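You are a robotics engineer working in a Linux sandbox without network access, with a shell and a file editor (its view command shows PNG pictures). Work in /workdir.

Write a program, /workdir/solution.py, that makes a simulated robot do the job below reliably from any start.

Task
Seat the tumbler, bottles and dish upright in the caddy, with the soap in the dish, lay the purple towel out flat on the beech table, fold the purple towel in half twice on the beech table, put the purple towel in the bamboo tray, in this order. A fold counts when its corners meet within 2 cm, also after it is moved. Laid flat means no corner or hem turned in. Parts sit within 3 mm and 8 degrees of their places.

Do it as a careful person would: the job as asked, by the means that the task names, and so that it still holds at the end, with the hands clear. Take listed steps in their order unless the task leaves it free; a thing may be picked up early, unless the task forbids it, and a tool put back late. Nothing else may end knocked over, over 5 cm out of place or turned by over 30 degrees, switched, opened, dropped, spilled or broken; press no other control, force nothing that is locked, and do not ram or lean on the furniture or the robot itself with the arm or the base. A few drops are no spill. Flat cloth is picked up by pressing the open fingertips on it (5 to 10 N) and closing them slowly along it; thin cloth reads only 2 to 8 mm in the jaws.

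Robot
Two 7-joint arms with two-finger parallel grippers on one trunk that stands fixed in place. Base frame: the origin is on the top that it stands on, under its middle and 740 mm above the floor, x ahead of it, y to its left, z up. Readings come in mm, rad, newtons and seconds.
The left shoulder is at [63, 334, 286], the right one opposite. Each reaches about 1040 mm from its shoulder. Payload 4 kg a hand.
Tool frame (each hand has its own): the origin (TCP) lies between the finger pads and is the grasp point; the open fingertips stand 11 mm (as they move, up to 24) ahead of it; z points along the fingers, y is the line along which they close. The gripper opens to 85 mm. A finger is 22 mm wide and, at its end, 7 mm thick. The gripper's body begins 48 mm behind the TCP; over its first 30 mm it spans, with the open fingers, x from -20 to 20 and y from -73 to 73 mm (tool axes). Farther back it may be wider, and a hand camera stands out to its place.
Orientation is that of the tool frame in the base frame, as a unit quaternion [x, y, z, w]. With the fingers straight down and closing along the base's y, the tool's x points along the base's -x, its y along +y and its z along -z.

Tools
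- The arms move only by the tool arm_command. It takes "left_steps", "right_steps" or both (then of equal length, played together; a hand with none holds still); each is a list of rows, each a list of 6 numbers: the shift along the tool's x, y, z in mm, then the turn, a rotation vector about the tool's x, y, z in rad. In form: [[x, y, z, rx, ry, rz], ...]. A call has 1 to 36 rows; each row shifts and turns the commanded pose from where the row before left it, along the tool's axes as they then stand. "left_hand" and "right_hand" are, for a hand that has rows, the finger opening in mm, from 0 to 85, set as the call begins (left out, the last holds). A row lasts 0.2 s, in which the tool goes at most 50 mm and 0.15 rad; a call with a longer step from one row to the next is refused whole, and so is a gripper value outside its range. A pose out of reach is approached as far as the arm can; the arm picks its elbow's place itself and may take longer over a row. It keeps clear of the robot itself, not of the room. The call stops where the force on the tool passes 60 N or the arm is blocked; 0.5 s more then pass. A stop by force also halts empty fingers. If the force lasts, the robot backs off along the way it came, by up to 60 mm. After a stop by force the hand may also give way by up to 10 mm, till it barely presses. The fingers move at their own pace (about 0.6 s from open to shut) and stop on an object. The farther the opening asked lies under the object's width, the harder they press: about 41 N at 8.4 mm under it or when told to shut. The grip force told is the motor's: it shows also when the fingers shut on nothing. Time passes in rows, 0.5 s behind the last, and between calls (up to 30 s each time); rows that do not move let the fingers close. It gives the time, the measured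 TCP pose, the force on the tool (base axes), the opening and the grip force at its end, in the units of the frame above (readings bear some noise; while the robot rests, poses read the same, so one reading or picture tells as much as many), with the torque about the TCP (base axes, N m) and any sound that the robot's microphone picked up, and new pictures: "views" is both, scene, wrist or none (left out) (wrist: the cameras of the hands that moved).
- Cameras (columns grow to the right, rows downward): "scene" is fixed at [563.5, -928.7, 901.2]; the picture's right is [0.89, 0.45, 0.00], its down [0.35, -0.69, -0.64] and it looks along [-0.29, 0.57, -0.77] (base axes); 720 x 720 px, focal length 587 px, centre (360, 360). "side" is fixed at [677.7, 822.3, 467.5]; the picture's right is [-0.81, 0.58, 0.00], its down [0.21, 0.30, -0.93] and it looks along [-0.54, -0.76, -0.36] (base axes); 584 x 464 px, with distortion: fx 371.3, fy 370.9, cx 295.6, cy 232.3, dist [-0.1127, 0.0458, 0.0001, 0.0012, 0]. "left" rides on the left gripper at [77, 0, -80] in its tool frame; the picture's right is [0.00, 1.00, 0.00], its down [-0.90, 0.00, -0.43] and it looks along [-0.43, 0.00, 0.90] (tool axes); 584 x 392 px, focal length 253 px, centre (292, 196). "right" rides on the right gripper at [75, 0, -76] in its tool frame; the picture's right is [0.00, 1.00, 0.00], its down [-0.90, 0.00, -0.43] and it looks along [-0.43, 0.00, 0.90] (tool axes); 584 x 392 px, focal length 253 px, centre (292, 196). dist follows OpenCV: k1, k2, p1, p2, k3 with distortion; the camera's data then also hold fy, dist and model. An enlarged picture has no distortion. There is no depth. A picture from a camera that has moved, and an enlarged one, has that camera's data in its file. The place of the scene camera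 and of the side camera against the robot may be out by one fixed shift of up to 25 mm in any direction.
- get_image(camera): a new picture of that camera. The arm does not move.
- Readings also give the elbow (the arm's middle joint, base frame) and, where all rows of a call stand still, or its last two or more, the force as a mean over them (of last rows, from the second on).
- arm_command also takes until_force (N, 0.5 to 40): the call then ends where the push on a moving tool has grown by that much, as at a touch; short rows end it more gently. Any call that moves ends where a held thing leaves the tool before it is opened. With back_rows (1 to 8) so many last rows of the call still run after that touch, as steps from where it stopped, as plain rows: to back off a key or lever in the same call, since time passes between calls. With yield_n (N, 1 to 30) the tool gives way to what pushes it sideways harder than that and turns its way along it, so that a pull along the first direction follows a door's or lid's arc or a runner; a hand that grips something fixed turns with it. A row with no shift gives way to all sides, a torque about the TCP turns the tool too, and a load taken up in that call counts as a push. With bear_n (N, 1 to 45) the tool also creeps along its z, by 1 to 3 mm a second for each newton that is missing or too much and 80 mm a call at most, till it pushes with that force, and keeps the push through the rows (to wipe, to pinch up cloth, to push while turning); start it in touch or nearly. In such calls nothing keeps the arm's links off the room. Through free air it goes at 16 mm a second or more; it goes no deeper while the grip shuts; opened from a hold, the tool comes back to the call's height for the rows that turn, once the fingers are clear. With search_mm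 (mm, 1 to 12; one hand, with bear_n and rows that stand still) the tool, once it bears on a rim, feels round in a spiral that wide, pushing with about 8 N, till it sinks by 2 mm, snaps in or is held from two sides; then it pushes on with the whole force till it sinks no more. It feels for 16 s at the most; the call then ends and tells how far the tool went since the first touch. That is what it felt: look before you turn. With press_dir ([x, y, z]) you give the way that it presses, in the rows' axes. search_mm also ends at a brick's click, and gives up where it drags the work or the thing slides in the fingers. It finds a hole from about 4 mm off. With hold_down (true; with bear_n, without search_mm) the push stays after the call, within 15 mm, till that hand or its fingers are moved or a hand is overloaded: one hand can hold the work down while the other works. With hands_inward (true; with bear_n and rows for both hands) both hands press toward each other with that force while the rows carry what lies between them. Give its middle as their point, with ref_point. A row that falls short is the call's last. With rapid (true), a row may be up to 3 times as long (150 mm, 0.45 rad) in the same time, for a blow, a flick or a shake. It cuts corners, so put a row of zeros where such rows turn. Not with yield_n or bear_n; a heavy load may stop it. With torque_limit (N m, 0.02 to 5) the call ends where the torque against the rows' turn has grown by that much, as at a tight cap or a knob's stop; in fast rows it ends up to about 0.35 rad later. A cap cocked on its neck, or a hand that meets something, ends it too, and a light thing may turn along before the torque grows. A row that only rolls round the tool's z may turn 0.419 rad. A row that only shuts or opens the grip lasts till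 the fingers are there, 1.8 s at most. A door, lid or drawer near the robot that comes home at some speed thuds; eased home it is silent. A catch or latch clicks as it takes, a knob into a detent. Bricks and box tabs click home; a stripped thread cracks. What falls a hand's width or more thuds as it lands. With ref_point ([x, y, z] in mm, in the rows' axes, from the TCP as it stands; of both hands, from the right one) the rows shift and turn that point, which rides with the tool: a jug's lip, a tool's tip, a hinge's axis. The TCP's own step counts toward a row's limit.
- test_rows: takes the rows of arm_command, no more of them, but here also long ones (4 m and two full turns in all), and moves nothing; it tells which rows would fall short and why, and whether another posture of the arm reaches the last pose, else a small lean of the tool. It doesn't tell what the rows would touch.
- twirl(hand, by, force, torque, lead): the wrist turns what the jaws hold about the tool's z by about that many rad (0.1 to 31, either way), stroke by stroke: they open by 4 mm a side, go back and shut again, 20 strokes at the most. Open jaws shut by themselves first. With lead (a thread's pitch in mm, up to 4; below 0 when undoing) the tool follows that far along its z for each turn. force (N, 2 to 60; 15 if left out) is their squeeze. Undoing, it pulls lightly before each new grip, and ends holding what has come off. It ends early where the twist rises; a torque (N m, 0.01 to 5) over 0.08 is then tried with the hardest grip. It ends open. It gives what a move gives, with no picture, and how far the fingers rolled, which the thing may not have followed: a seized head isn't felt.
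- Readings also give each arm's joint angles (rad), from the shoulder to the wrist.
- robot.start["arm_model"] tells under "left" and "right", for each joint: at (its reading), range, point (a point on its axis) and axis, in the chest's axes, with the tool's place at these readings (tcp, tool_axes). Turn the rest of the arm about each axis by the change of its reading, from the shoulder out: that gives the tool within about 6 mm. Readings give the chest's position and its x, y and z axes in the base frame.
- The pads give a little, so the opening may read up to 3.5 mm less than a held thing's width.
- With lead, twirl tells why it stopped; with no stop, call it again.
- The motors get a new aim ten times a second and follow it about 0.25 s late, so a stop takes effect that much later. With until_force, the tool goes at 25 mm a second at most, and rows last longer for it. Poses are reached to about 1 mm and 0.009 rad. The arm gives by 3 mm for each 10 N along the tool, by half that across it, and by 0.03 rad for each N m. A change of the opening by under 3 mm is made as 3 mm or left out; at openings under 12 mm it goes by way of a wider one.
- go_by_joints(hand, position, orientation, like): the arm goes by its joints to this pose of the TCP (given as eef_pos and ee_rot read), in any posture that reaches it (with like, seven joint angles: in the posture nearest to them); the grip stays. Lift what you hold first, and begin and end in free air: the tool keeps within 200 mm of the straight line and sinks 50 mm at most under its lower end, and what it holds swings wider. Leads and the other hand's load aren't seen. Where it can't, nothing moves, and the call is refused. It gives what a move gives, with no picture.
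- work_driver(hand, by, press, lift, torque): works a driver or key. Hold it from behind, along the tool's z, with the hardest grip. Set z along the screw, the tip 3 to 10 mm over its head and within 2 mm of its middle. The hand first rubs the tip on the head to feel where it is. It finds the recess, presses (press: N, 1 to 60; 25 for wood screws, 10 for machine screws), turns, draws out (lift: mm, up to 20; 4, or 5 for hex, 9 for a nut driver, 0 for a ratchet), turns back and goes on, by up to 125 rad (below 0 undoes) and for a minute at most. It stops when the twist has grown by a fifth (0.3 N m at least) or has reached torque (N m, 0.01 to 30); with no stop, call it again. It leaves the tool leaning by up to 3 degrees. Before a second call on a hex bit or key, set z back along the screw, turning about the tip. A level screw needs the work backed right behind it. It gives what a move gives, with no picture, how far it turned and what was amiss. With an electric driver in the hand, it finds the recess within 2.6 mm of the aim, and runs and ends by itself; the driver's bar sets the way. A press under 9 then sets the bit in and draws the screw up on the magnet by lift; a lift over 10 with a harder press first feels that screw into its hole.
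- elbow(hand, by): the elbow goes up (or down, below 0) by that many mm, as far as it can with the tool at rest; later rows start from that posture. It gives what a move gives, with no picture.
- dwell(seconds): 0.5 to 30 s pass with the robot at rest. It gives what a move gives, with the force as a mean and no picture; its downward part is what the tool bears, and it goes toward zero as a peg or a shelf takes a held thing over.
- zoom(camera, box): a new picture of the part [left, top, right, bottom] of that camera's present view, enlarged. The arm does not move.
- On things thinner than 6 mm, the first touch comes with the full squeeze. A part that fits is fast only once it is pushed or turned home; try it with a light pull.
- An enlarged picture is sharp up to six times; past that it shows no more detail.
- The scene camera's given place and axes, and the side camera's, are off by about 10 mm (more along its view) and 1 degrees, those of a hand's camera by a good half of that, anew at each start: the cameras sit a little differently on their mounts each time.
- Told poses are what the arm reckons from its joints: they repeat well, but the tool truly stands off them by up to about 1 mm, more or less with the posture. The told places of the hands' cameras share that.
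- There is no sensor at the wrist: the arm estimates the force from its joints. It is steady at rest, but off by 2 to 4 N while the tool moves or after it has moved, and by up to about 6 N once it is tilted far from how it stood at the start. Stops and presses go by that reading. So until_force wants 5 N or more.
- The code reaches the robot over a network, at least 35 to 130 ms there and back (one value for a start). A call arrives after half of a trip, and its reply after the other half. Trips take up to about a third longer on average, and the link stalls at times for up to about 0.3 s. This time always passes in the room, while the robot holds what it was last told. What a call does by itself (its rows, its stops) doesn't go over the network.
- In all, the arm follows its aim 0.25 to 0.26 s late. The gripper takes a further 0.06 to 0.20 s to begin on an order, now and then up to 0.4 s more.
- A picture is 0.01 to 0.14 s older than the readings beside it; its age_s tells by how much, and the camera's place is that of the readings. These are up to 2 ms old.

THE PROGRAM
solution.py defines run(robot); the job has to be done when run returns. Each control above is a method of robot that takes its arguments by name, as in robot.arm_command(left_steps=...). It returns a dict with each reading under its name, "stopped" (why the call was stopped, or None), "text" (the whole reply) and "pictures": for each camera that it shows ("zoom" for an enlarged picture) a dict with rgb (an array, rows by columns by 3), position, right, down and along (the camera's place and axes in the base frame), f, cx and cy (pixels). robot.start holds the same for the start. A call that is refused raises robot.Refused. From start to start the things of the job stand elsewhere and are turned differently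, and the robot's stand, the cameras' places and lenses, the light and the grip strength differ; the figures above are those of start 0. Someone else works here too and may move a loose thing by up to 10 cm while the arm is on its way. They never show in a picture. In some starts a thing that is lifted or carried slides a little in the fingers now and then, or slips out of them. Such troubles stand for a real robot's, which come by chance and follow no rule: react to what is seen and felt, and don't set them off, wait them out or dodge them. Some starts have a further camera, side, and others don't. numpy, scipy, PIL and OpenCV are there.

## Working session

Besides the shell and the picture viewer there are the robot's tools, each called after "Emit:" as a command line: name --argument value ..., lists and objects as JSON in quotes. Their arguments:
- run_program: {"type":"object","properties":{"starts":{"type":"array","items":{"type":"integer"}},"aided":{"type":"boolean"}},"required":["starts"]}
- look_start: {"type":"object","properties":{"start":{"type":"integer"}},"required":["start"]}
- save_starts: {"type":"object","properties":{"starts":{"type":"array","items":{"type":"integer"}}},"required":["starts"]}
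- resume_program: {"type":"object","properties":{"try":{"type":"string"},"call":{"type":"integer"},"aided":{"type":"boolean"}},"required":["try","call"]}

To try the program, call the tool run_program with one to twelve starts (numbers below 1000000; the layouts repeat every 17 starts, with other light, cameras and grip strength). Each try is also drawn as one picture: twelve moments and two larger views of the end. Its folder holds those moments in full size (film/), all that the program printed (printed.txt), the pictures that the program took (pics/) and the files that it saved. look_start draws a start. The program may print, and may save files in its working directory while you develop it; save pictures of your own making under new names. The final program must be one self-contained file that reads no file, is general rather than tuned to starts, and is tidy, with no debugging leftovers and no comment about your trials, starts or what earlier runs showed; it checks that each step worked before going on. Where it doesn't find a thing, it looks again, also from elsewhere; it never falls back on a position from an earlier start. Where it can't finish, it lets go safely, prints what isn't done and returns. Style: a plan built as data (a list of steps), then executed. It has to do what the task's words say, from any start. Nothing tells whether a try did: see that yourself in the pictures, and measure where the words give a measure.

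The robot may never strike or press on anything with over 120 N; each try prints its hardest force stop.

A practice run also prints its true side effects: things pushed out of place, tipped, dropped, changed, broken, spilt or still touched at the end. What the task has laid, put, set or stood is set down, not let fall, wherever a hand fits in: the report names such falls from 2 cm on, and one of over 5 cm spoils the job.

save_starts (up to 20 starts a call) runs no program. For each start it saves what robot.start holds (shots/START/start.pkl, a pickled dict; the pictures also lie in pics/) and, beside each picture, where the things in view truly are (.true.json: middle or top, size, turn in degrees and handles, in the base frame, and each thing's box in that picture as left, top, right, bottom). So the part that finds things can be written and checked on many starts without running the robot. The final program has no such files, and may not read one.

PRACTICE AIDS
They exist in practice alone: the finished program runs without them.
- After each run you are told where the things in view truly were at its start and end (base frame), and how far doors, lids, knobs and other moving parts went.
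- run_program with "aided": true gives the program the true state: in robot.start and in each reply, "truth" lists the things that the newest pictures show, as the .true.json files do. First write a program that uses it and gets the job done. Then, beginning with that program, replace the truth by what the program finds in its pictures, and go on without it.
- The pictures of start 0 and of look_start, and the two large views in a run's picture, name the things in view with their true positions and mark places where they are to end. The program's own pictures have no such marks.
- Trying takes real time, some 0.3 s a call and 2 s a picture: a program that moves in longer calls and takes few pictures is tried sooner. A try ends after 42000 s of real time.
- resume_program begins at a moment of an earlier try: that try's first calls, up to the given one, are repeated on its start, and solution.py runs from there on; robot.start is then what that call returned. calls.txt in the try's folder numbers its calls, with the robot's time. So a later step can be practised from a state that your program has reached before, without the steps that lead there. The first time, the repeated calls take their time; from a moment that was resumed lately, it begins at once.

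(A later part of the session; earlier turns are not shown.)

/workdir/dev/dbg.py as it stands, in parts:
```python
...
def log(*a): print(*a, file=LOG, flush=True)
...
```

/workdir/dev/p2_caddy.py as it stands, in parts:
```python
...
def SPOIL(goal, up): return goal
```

Emit:
run_program --starts '[1,2,3,9,12,15]' --aided true

```text
start 1: the program ran to its end; ended at 686 s after 404 calls; force stops 0; side effects: none; picture: runs/015_start1/film.png
truly, at the start (base frame, mm): bamboo caddy middle [273.0, -390.0, 22.0], turned -100.0 degrees; teal tumbler middle [225.0, -599.0, 47.0], turned 7.0 degrees; travel bottle middle [302.0, -490.0, 47.0], turned 90.0 degrees; travel bottle middle [388.0, -548.0, 47.0], turned 101.0 degrees; travel bottle middle [498.0, -631.0, 15.0], turned -6.0 degrees; china soap dish middle [471.0, -516.0, 15.0], turned 90.0 degrees; pink guest soap middle [379.0, -491.0, 20.0], turned 90.0 degrees; purple towel middle [302.0, -131.0, 22.0], its own corners [[408.0, -120.0, 3.0], [247.0, -200.0, 3.0], [180.0, -142.0, 14.0], [431.0, -62.0, 5.0]], 25% lying open; beech table top [180.0, -105.0, 0.0], turned 90.0 degrees; towel tray top [395.0, 253.0, 6.0], turned 91.0 degrees; grey parts board middle [354.0, -470.0, 3.0], turned 90.0 degrees
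truly, at the end (base frame, mm): bamboo caddy middle [277.0, -402.0, 22.0], turned -103.0 degrees; teal tumbler middle [225.0, -599.0, 47.0], turned 7.0 degrees; travel bottle middle [384.0, -567.0, 21.0], turned -135.0 degrees; travel bottle middle [326.0, -397.0, 59.0], turned 110.0 degrees; travel bottle middle [486.0, -626.0, 15.0], turned 45.0 degrees; china soap dish middle [185.0, -380.0, 27.0], turned 78.0 degrees; pink guest soap middle [346.0, -631.0, 14.0], turned 43.0 degrees; purple towel middle [302.0, -131.0, 22.0], its own corners [[408.0, -120.0, 3.0], [247.0, -200.0, 3.0], [180.0, -142.0, 14.0], [431.0, -62.0, 5.0]], 25% lying open; beech table top [180.0, -105.0, 0.0], turned 90.0 degrees; towel tray top [395.0, 253.0, 6.0], turned 91.0 degrees; grey parts board middle [354.0, -470.0, 3.0], turned 90.0 degrees; bamboo tray middle [395.0, 253.0, 18.0], turned 91.0 degrees
truly, parts that move: boot dryer key slides from 0 (shut) to 4 (open) mm: -0 at the start, -0 to -0 on the way, -0 at the end
seated 2 t 686 ['141:stopped in row 5 (right hand): the held thing left the tool; the commanded pose is now the measured one', '204:the bottle is not where it was', '297:no further part went into a seat', '390:no further part went into a seat']

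start 2: the program ran to its end; ended at 227 s after 130 calls; force stops 0; side effects: none; picture: runs/015_start2/film.png
truly, at the start (base frame, mm): bamboo caddy middle [384.0, -378.0, 22.0], turned 85.0 degrees; teal tumbler middle [220.0, -476.0, 50.0], turned 62.0 degrees; travel bottle middle [325.0, -457.0, 47.0], turned 85.0 degrees; travel bottle middle [421.0, -540.0, 47.0], turned -1.0 degrees; travel bottle middle [367.0, -536.0, 47.0], turned -9.0 degrees; china soap dish middle [525.0, -496.0, 15.0], turned 113.0 degrees; pink guest soap middle [402.0, -464.0, 20.0], turned 85.0 degrees; purple towel middle [302.0, -131.0, 22.0], its own corners [[408.0, -120.0, 3.0], [247.0, -200.0, 3.0], [180.0, -143.0, 14.0], [431.0, -62.0, 5.0]], 25% lying open; beech table top [180.0, -105.0, 0.0], turned 90.0 degrees; towel tray top [380.0, 256.0, 6.0], turned 88.0 degrees; grey parts board middle [378.0, -442.0, 3.0], turned 85.0 degrees; bamboo tray middle [380.0, 256.0, 18.0], turned 88.0 degrees
truly, at the end (base frame, mm): bamboo caddy middle [370.0, -376.0, 22.0], turned 85.0 degrees; teal tumbler middle [266.0, -367.0, 62.0], turned 102.0 degrees; travel bottle middle [362.0, -360.0, 59.0], turned 98.0 degrees; travel bottle middle [323.0, -388.0, 59.0], turned 42.0 degrees; travel bottle middle [395.0, -395.0, 59.0], turned 5.0 degrees; china soap dish middle [525.0, -496.0, 15.0], turned 113.0 degrees; pink guest soap middle [402.0, -463.0, 20.0], turned 85.0 degrees; purple towel middle [302.0, -131.0, 22.0], its own corners [[408.0, -120.0, 3.0], [247.0, -200.0, 3.0], [180.0, -143.0, 14.0], [431.0, -62.0, 5.0]], 25% lying open; beech table top [180.0, -105.0, 0.0], turned 90.0 degrees; towel tray top [380.0, 256.0, 6.0], turned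 88.0 degrees; bamboo tray middle [380.0, 256.0, 18.0], turned 88.0 degrees; grey parts board middle [378.0, -441.0, 3.0], turned 85.0 degrees
failed the caddy was not found ['107:the bottle is not where it was']

start 3: the program ran to its end; ended at 542 s after 313 calls; force stops 0; side effects: none; picture: runs/015_start3/film.png
truly, at the start (base frame, mm): bamboo caddy middle [319.0, -377.0, 22.0], turned 66.0 degrees; teal tumbler middle [243.0, -520.0, 50.0], turned 90.0 degrees; travel bottle middle [244.0, -629.0, 15.0], turned 175.0 degrees; travel bottle middle [322.0, -598.0, 41.0], turned 22.0 degrees; travel bottle middle [313.0, -526.0, 47.0], turned -18.0 degrees; china soap dish middle [413.0, -574.0, 15.0], turned 148.0 degrees; pink guest soap middle [529.0, -596.0, 16.0], turned -77.0 degrees; purple towel middle [302.0, -131.0, 22.0], its own corners [[408.0, -120.0, 3.0], [247.0, -200.0, 3.0], [180.0, -143.0, 14.0], [431.0, -62.0, 5.0]], 25% lying open; beech table top [180.0, -105.0, 0.0], turned 90.0 degrees; towel tray top [399.0, 254.0, 6.0], turned 91.0 degrees; boot dryer key middle [-136.0, -840.0, 190.0], slid to -0.0 (shut 0.0, open 4.0); grey parts board middle [368.0, -474.0, 3.0], turned 90.0 degrees; bamboo tray middle [399.0, 254.0, 18.0], turned 91.0 degrees
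truly, at the end (base frame, mm): bamboo caddy middle [318.0, -376.0, 22.0], turned 69.0 degrees; teal tumbler middle [220.0, -338.0, 62.0], turned 134.0 degrees; travel bottle middle [336.0, -401.0, 59.0], turned 78.0 degrees; travel bottle middle [270.0, -374.0, 59.0], turned -176.0 degrees; travel bottle middle [315.0, -357.0, 59.0], turned -11.0 degrees; china soap dish middle [406.0, -409.0, 27.0], turned -111.0 degrees; pink guest soap middle [408.0, -406.0, 37.0], turned -112.0 degrees; purple towel middle [302.0, -131.0, 22.0], its own corners [[408.0, -120.0, 3.0], [247.0, -200.0, 3.0], [180.0, -143.0, 14.0], [431.0, -62.0, 5.0]], 25% lying open; beech table top [180.0, -105.0, 0.0], turned 90.0 degrees; towel tray top [399.0, 254.0, 6.0], turned 91.0 degrees; grey parts board middle [368.0, -475.0, 3.0], turned 90.0 degrees; bamboo tray middle [399.0, 254.0, 18.0], turned 91.0 degrees
truly, parts that move: boot dryer key slides from 0 (shut) to 4 (open) mm: -0 at the start, -0 to -0 on the way, -0 at the end
seated 6 t 542 ['111:stopped in row 4 (right hand): the held thing left the tool; the commanded pose is now the measured one', '297:no further part went into a seat']

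start 9: the program ran to its end; ended at 264 s after 141 calls; force stops 0; side effects: none; picture: runs/015_start9/film.png
truly, at the start (base frame, mm): bamboo caddy middle [427.0, -397.0, 22.0], turned 95.0 degrees; teal tumbler middle [210.0, -505.0, 50.0], turned 116.0 degrees; travel bottle middle [400.0, -600.0, 41.0], turned 91.0 degrees; travel bottle middle [295.0, -616.0, 15.0], turned -178.0 degrees; travel bottle middle [469.0, -631.0, 15.0], turned 2.0 degrees; china soap dish middle [538.0, -561.0, 14.0], turned 161.0 degrees; pink guest soap middle [395.0, -489.0, 20.0], turned 89.0 degrees; purple towel middle [302.0, -131.0, 22.0], its own corners [[408.0, -120.0, 3.0], [247.0, -200.0, 3.0], [180.0, -142.0, 14.0], [431.0, -62.0, 5.0]], 25% lying open; beech table top [180.0, -105.0, 0.0], turned 90.0 degrees; towel tray top [378.0, 284.0, 6.0], turned 87.0 degrees; grey parts board middle [370.0, -469.0, 3.0], turned 89.0 degrees
truly, at the end (base frame, mm): bamboo caddy middle [418.0, -393.0, 22.0], turned 92.0 degrees; teal tumbler middle [314.0, -398.0, 62.0], turned 157.0 degrees; travel bottle middle [372.0, -410.0, 59.0], turned 147.0 degrees; travel bottle middle [408.0, -377.0, 59.0], turned 140.0 degrees; travel bottle middle [444.0, -408.0, 59.0], turned -23.0 degrees; china soap dish middle [538.0, -561.0, 14.0], turned 161.0 degrees; pink guest soap middle [394.0, -489.0, 20.0], turned 89.0 degrees; purple towel middle [302.0, -131.0, 22.0], its own corners [[408.0, -120.0, 3.0], [247.0, -200.0, 3.0], [180.0, -142.0, 14.0], [431.0, -62.0, 5.0]], 25% lying open; beech table top [180.0, -105.0, 0.0], turned 90.0 degrees; towel tray top [378.0, 284.0, 6.0], turned 87.0 degrees; bamboo tray middle [378.0, 284.0, 18.0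], turned 87.0 degrees; grey parts board middle [370.0, -469.0, 3.0], turned 89.0 degrees
failed the caddy was not found ['119:the bottle is not where it was']

start 12: the program ran to its end; ended at 399 s after 232 calls; force stops 0; side effects: none; picture: runs/015_start12/film.png
truly, at the start (base frame, mm): bamboo caddy middle [350.0, -380.0, 22.0], turned 87.0 degrees; teal tumbler middle [196.0, -555.0, 48.0], turned 6.0 degrees; travel bottle middle [264.0, -472.0, 47.0], turned 180.0 degrees; travel bottle middle [161.0, -485.0, 15.0], turned 92.0 degrees; travel bottle middle [327.0, -528.0, 47.0], turned 143.0 degrees; china soap dish middle [528.0, -493.0, 15.0], turned 34.0 degrees; pink guest soap middle [391.0, -486.0, 20.0], turned 93.0 degrees; purple towel middle [302.0, -131.0, 22.0], its own corners [[408.0, -120.0, 3.0], [247.0, -200.0, 3.0], [180.0, -143.0, 14.0], [431.0, -62.0, 5.0]], 25% lying open; towel tray top [383.0, 265.0, 6.0], turned 91.0 degrees; boot dryer key middle [-136.0, -840.0, 190.0], slid to -0.0 (shut 0.0, open 4.0); grey parts board middle [365.0, -467.0, 3.0], turned 93.0 degrees
truly, at the end (base frame, mm): bamboo caddy middle [354.0, -379.0, 22.0], turned 86.0 degrees; teal tumbler middle [249.0, -372.0, 62.0], turned 115.0 degrees; travel bottle middle [307.0, -393.0, 59.0], turned -132.0 degrees; travel bottle middle [344.0, -362.0, 59.0], turned 116.0 degrees; travel bottle middle [378.0, -397.0, 59.0], turned 161.0 degrees; china soap dish middle [449.0, -387.0, 27.0], turned 86.0 degrees; pink guest soap middle [449.0, -387.0, 37.0], turned 85.0 degrees; purple towel middle [302.0, -131.0, 22.0], its own corners [[408.0, -120.0, 3.0], [247.0, -200.0, 3.0], [180.0, -143.0, 14.0], [431.0, -62.0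, 5.0]], 25% lying open; beech table top [180.0, -105.0, 0.0], turned 90.0 degrees; towel tray top [383.0, 265.0, 6.0], turned 91.0 degrees; grey parts board middle [365.0, -467.0, 3.0], turned 93.0 degrees; bamboo tray middle [383.0, 265.0, 18.0], turned 91.0 degrees
truly, parts that move: boot dryer key slides from 0 (shut) to 4 (open) mm: -0 at the start, -0 to -0 on the way, -0 at the end
seated 6 t 399 ['169:the soap has been moved']

start 15: the program ran to its end; ended at 312 s after 180 calls; force stops 0; side effects: none; picture: runs/015_start15/film.png
truly, at the start (base frame, mm): bamboo caddy middle [369.0, -411.0, 22.0], turned 86.0 degrees; teal tumbler middle [183.0, -573.0, 48.0], turned -44.0 degrees; travel bottle middle [152.0, -488.0, 15.0], turned -92.0 degrees; travel bottle middle [267.0, -480.0, 47.0], turned 178.0 degrees; travel bottle middle [381.0, -561.0, 47.0], turned 86.0 degrees; china soap dish middle [296.0, -581.0, 14.0], turned -86.0 degrees; pink guest soap middle [455.0, -572.0, 20.0], turned 62.0 degrees; purple towel middle [302.0, -131.0, 22.0], its own corners [[408.0, -120.0, 3.0], [247.0, -200.0, 3.0], [180.0, -142.0, 14.0], [431.0, -62.0, 5.0]], 25% lying open; beech table top [180.0, -105.0, 0.0], turned 90.0 degrees; towel tray top [393.0, 283.0, 6.0], turned 79.0 degrees; boot dryer key middle [-136.0, -840.0, 190.0], slid to -0.0 (shut 0.0, open 4.0)
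truly, at the end (base frame, mm): bamboo caddy middle [366.0, -412.0, 22.0], turned 86.0 degrees; teal tumbler middle [261.0, -404.0, 62.0], turned 45.0 degrees; travel bottle middle [391.0, -430.0, 59.0], turned -170.0 degrees; travel bottle middle [319.0, -424.0, 59.0], turned -156.0 degrees; travel bottle middle [358.0, -396.0, 59.0], turned 119.0 degrees; china soap dish middle [460.0, -419.0, 27.0], turned -94.0 degrees; pink guest soap middle [462.0, -419.0, 37.0], turned 85.0 degrees; purple towel middle [302.0, -131.0, 22.0], its own corners [[408.0, -120.0, 3.0], [247.0, -200.0, 3.0], [180.0, -142.0, 14.0], [431.0, -62.0, 5.0]], 25% lying open; beech table top [180.0, -105.0, 0.0], turned 90.0 degrees; towel tray top [393.0, 283.0, 6.0], turned 79.0 degrees; grey parts board middle [365.0, -474.0, 3.0], turned 86.0 degrees; bamboo tray middle [393.0, 283.0, 18.0], turned 79.0 degrees
truly, parts that move: boot dryer key slides from 0 (shut) to 4 (open) mm: -0 at the start, -0 to -0 on the way, -0 at the end
seated 6 t 312 []
```

```bash
cd /workdir; cat > dev/cl.sh <<'EOF'
# compact caddy log: run start
grep -E '# (plan|SPOIL|entry|short|searched|part|seats)|TROUBLE|SEATED|straighten|raise_elbow' runs/$1_start$2/log.txt | sed 's/^ *# //; s/ lean / l/; s/ yaw.*//; s/\[ */[/g; s/  */ /g' | cut -c1-${3:-110} | awk '/^(plan|TROUBLE)/{printf "\n"} {printf "%s | ", $0}'; echo
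EOF
grep -h -m2 searched runs/015_start2/log.txt | cut -c1-420; for k in 2 9 12 15; do echo == $k; sh dev/cl.sh 015 $k 62; done
```

```text
   # searched [3.4 0.  0.6] time: 114.5 left_eef_pos: [400.6, 299.9, 330.0] left_ee_rot: [1.0, 0.003, -0.003, 0.0] left_contact_force: [0.6, -0.8, 1.9] left_mean force: [0.58, -0.8, 1.73] left_torque: [0.33, 0.26, 0.03] left_opening: 85.1 left_grip_force: 0.0 left_joint angles: [-0.658, 0.154, -0.855, 1.674, 0.117, 1.372, -0.22] left_elbow: [102.8, 373.0, 
   # searched [10.7 -2.5 -0.1] time: 182.5 left_eef_pos: [400.6, 300.0, 330.0] left_ee_rot: [1.0, 0.003, -0.003, 0.0] left_contact_force: [0.9, -0.5, 2.0] left_mean force: [0.71, -0.49, 1.93] left_torque: [0.28, 0.33, 0.06] left_opening: 85.1 left_grip_force: 0.0 left_joint angles: [-0.656, 0.154, -0.853, 1.676, 0.117, 1.372, -0.22] left_elbow: [103.0, 371.9,
== 2
part tumb[220,-476,50]t0.0/0 e(0.3,-0.2,-0.1) 0.87 | 
plan tumbler c14 to [280. -369. 60.] t0 l12/12 | entry [0.5 0.4 26.2] tumb[279,-369,86]t0.1/0 e(0.7,-0.4,0.4) | short [-0.5 -0.4 1.8] | part tumb[280,-370,62]t0.8/0 e(0.6,-0.5,-0.3) 0.86 | SEATED 1 | part bott[325,-457,46]t0.0/0 e(-0.1,-0.4,-0.5) 0.66 | 
plan bottle c10 to [375. -361. 58.] t1 l0/1 | SPOIL [4. -0.3 0. ] | entry [-0.4 0.2 28.1] bott[380,-361,86]t0.6/0 e(-0.2,-0.4,-1.3 | short [-0.1 -0.3 20.6] | searched [3.4 0. 0.6] time: 114.5 left_eef_pos: [400.6, 299.9, | part bott[375,-361,58]t0.6/0 e(-0.0,-0.3,-0.6) 0.63 | SEATED 2 | part bott[366,-536,46]t0.0/0 e(-0.5,-0.1,-0.9) 0.69 | 
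plan bottle c11 to [409. -396. 58.] t1 l0/1 | entry [0.1 -0.4 28. ] bott[409,-395,86]t0.8/1 e(0.7,-0.3,-0.3) | short [-0. -0.1 0.8] | part bott[408,-397,58]t0.5/0 e(0.4,-0.2,-0.8) 0.53 | SEATED 3 | part bott[421,-541,46]t0.0/0 e(0.4,-0.5,-1.4) 0.75 | 
plan bottle c11 to [337. -390. 57.] t1 l0/1 | SPOIL [-3.9 -0.7 0. ] | entry [0.3 0.7 28. ] bott[333,-391,85]t0.7/1 e(0.2,-0.0,-1.5) | short [-1.8 -0.5 17.1] | searched [10.7 -2.5 -0.1] time: 182.5 left_eef_pos: [400.6, 30 | part bott[337,-390,58]t0.6/0 e(14.4,-1.9,-1.5) 0.00 | 
TROUBLE the bottle is not where it was | 118_go_raise_elbow t212 R[119, -600, 339]w85.1F3  | 120_go_straighten t216 R[119, -600, 340]w85.1F1  |  try: work.seat_next(); log('SEATED', work.seated()) |  troubles.append(f'{COUNT[0]}:{t}'); log('TROUBLE', t); work.r | 
== 9
037_go_raise_elbow t70 R[470, -516, 249]w85.1F3  | part tumb[210,-505,49]t0.0/0 e(0.2,0.3,-1.1) 0.75 | 
plan tumbler c14 to [323. -407. 60.] t0 l12/12 | entry [0.1 0.4 25.5] tumb[323,-407,86]t0.5/1 e(0.2,0.1,-1.3) | short [-0.1 0.2 1. ] | part tumb[324,-408,61]t1.6/0 e(1.3,-0.5,-0.8) 0.84 | SEATED 1 | part bott[295,-616,14]t90.1/90 e(0.3,-0.3,-1.3) 0.62 | 
plan bottle c18 to [416. -382. 57.] t0 l46/45 | SPOIL [3.9 -0.7 0. ] | entry [0.1 -0.4 28. ] bott[419,-383,85]t0.2/0 e(0.0,0.2,0.3) | short [0.6 -0. 3.2] | part bott[416,-382,58]t0.2/0 e(-0.0,-0.2,-0.8) 0.60 | SEATED 2 | part bott[469,-631,14]t90.6/90 e(0.2,-0.4,-1.0) 0.61 | 
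plan bottle c17 to [455. -411. 57.] t1 l46/45 | entry [-0.2 0.1 28. ] bott[454,-410,85]t0.3/0 e(0.4,-0.2,0.3) | short [0.1 -0. 1.9] | part bott[454,-411,58]t0.4/0 e(-0.0,-0.0,-1.0) 0.53 | SEATED 3 | part bott[400,-600,40]t0.0/0 e(-0.3,-0.3,-1.2) 0.72 | 
plan bottle c12 to [384. -418. 57.] t0 l0/0 | SPOIL [-3.8 -1.4 0. ] | entry [0.3 0.1 28.1] bott[380,-418,85]t0.2/0 e(0.6,-0.3,-0.8) | short [-1.7 0.1 17.6] | searched [4.6 -9.1 1.4] time: 218.3 left_eef_pos: [401.2, 300. | part bott[384,-417,57]t0.3/0 e(11.6,-6.9,-1.9) 0.00 | 
TROUBLE the bottle is not where it was | 131_go_straighten t252 R[122, -598, 341]w85.1F2  |  try: work.seat_next(); log('SEATED', work.seated()) |  troubles.append(f'{COUNT[0]}:{t}'); log('TROUBLE', t); work.r | 
== 12
005_calibrate_raise_elbow t12 R[279, -476, 295]w85.1F3  | 032_go_raise_elbow t55 R[250, -201, 340]w85.1F2  | 044_go_straighten t79 R[315, -254, 251]w85.1F2  | part tumb[197,-555,48]t13.0/13 e(1.1,0.3,0.2) 0.80 | 
plan tumbler c14 to [245. -374. 61.] t0 l22/12 | entry [-1. -0.4 26.1] tumb[246,-374,87]t0.2/0 e(-0.6,0.4,-0.3) | short [0.9 0.2 1.7] | part tumb[245,-375,62]t1.0/0 e(0.3,-0.1,0.3) 0.83 | SEATED 1 | part bott[264,-471,47]t0.0/0 e(0.2,0.8,-0.0) 0.73 | 
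plan bottle c10 to [341. -363. 58.] t0 l0/0 | SPOIL [4. -0.2 0. ] | entry [0.3 -0.2 27.8] bott[345,-362,86]t0.7/1 e(-0.3,1.1,-0.1) | short [-0.7 0.4 20.9] | searched [3.7 1.3 0.9] time: 146.5 left_eef_pos: [399.5, 299.6 | part bott[341,-363,59]t0.1/0 e(0.1,0.7,-0.2) 0.67 | SEATED 2 | part bott[327,-527,47]t0.0/0 e(0.5,0.6,-0.4) 0.74 | 
plan bottle c10 to [376. -396. 58.] t1 l0/1 | entry [-0.2 0.5 28.3] bott[376,-396,86]t1.0/1 e(-0.1,0.8,-0.7) | short [0.1 -0.3 0.8] | part bott[375,-396,59]t0.7/0 e(0.3,0.6,-0.5) 0.58 | SEATED 3 | part dish[528,-492,15]t7.1/8 e(-0.1,0.8,-0.3)y-0.3 0.88 | 
plan dish c12 to [445. -384. 25.] t1 l7/1 | SPOIL [-4. 0.2 0. ] | entry [0.8 0.1 17.5] dish[441,-384,43]t0.6/1 e(-0.0,0.3,-0.4)y | short [-1. -0.1 10.8] | searched [-7.3 2.5 0.1] time: 213.6 left_eef_pos: [399.5, 299. | part dish[449,-386,27]t0.3/0 e(0.7,0.8,-0.2)y0.4 1.00 | part tumb[249,-373,62]t0.2/0 e(0.6,0.4,0.4) 0.84 | 
plan tumbler c14 to [249. -372. 61.] t0 l12/12 | entry [0.3 0.1 25.3] tumb[249,-372,86]t0.3/0 e(-0.2,0.2,0.2) | short [-0.1 0.1 1.5] | part tumb[249,-373,62]t1.1/0 e(0.5,0.3,-0.1) 0.83 | part bott[344,-362,59]t0.8/0 e(0.1,1.5,0.1) 0.62 | 
plan bottle c11 to [307. -392. 58.] t1 l1/1 | SPOIL [4. -0.3 0. ] | entry [-0. 0.1 27.7] bott[311,-392,86]t1.0/1 e(-0.3,0.4,-0.4) | short [-0.5 0.1 20.9] | searched [3.3 0.6 0.7] time: 271.5 left_eef_pos: [399.5, 299.6 | part bott[307,-393,59]t0.6/0 e(-0.2,0.3,-0.5) 0.68 | part bott[378,-397,59]t0.9/0 e(-0.3,0.2,-0.3) 0.72 | SEATED 4 | part soap[392,-485,20]t0.0/0 e(0.6,0.7,0.3)y-0.0 1.00 | 
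plan soap c15 to [449. -386. 35.] t0 l12/12 | 
TROUBLE the soap has been moved | seats tumb[249,-371,60]t0.7/0 e(0.3,1.1,-1.8) 0.00 bott[378,-3 | part bott[161,-484,15]t89.9/90 e(0.2,0.9,-0.5) 0.70 | 
plan bottle c61 to [345. -555. 15.] t90 l25/24 | part bott[346,-556,20]t89.5/90 e(0.2,0.7,-0.7) 0.70 | 
plan bottle c20 to [345. -362. 58.] t1 l45/44 | entry [-0.6 -0.8 28.2] bott[345,-361,86]t0.7/1 e(0.4,0.8,1.1) | short [0. 0.5 1.7] | part bott[344,-361,59]t0.8/0 e(0.4,0.7,-0.5) 0.61 | SEATED 5 | part soap[487,-489,20]t0.0/0 e(0.7,0.8,0.4)y0.2 1.00 | 
plan soap c11 to [449. -387. 35.] t0 l0/0 | entry [-0.5 0.1 20.7] soap[449,-387,56]t0.1/0 e(0.3,0.1,-0.2)y | short [-0.5 -0.2 2.3] | part soap[449,-386,37]t0.4/0 e(-0.3,0.5,-0.5)y0.3 1.00 | SEATED 6 | 
== 15
001_straighten t11 L[453, -77, 320]w85.3F2  | part tumb[181,-573,50]t11.1/11 e(-1.6,0.1,1.7) 0.80 | 
plan tumbler c14 to [263. -404. 63.] t0 l20/12 | SPOIL [-3.8 1.3 0. ] | entry [-0.5 0.3 26.1] tumb[260,-403,89]t0.1/0 e(0.5,-0.3,1.6) | short [-1.1 0. 17.4] | searched [-0.5 0.7 1.5] time: 98.7 left_eef_pos: [398.5, 300.5 | part tumb[260,-404,63]t0.9/0 e(-0.3,-1.1,1.4) 0.85 | SEATED 1 | part bott[150,-488,16]t90.0/90 e(-1.7,-0.3,0.9) 0.73 | 
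plan None | part bott[266,-480,48]t0.0/0 e(-1.2,-0.2,1.4) 0.70 | 
plan bottle c11 to [318. -424. 59.] t0 l0/0 | entry [-0.4 0.3 28.1] bott[318,-424,87]t0.3/1 e(-0.9,0.1,1.2) | short [-0.1 -0.2 1.3] | part bott[317,-423,60]t0.4/0 e(-1.6,-0.7,1.4) 0.78 | SEATED 2 | part bott[150,-489,16]t90.0/90 e(-1.6,-0.7,1.3) 0.73 | 
plan bottle c62 to [480. -510. 15.] t90 l24/24 | part bott[479,-513,23]t90.8/90 e(-1.0,0.1,2.2) 0.65 | 
plan bottle c20 to [390. -428. 59.] t0 l37/54 | SPOIL [3.8 -1.3 -0. ] | entry [-0.1 -0.3 27.9] bott[395,-431,87]t0.3/1 e(1.3,-0.7,0.3) | short [0.6 0.3 18.3] | searched [1.3 -0.7 0.5] time: 192.3 left_eef_pos: [398.5, 300. | part bott[391,-429,61]t0.4/0 e(-1.2,-0.3,2.0) 0.75 | SEATED 3 | part bott[379,-561,48]t0.0/0 e(-1.6,0.1,1.3) 0.71 | 
plan bottle c13 to [357. -394. 60.] t0 l0/0 | entry [-0. 0.4 27.8] bott[358,-395,88]t0.3/2 e(-1.5,-0.1,0.6) | short [0. 0.1 0.4] | part bott[357,-394,60]t0.3/0 e(-0.8,-0.6,1.4) 0.63 | SEATED 4 | part dish[295,-581,16]t9.8/10 e(-1.3,0.5,1.8)y-0.0 0.89 | 
plan dish c14 to [460. -417. 26.] t0 l10/0 | SPOIL [-4. 0.3 0. ] | entry [-0.3 0.7 18.1] dish[457,-419,44]t0.3/1 e(-1.8,-0.1,1.4) | short [0.2 -0.7 10.7] | searched [-1. 0.7 2.1] time: 251.0 left_eef_pos: [398.5, 300.6 | part dish[459,-419,29]t0.6/0 e(-0.9,-0.1,1.8)y-0.3 0.99 | SEATED 5 | part soap[454,-572,22]t0.0/0 e(-1.1,0.4,1.6)y-0.0 0.97 | 
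plan soap c11 to [459. -419. 37.] t1 l0/1 | entry [0.3 0.1 20.8] soap[459,-419,58]t0.4/0 e(-0.9,-0.1,1.6)y | short [-1. 0.3 2.2] | part soap[460,-419,38]t0.4/0 e(-2.1,-0.5,1.0)y0.2 0.97 | part bott[357,-395,60]t0.8/0 e(-1.1,0.4,1.3) 0.65 | 
plan bottle c16 to [357. -396. 60.] t1 l1/1 | entry [0.1 0.2 28. ] bott[358,-396,88]t0.4/1 e(-1.5,0.3,1.7) | short [-0.1 -0.7 0.9] | part bott[356,-396,61]t0.6/0 e(-1.7,-0.3,1.5) 0.70 | SEATED 6 | 
```

```bash
cd /workdir; wc -l dev/p*.py dev/dbg.py dev/x12.py dev/x14.py
```

```text
  448 dev/p1_core.py
  431 dev/p2_caddy.py
  218 dev/p2a_see.py
  475 dev/p3_towel.py
   15 dev/plan.py
   34 dev/dbg.py
   74 dev/x12.py
   37 dev/x14.py
 1732 total
```

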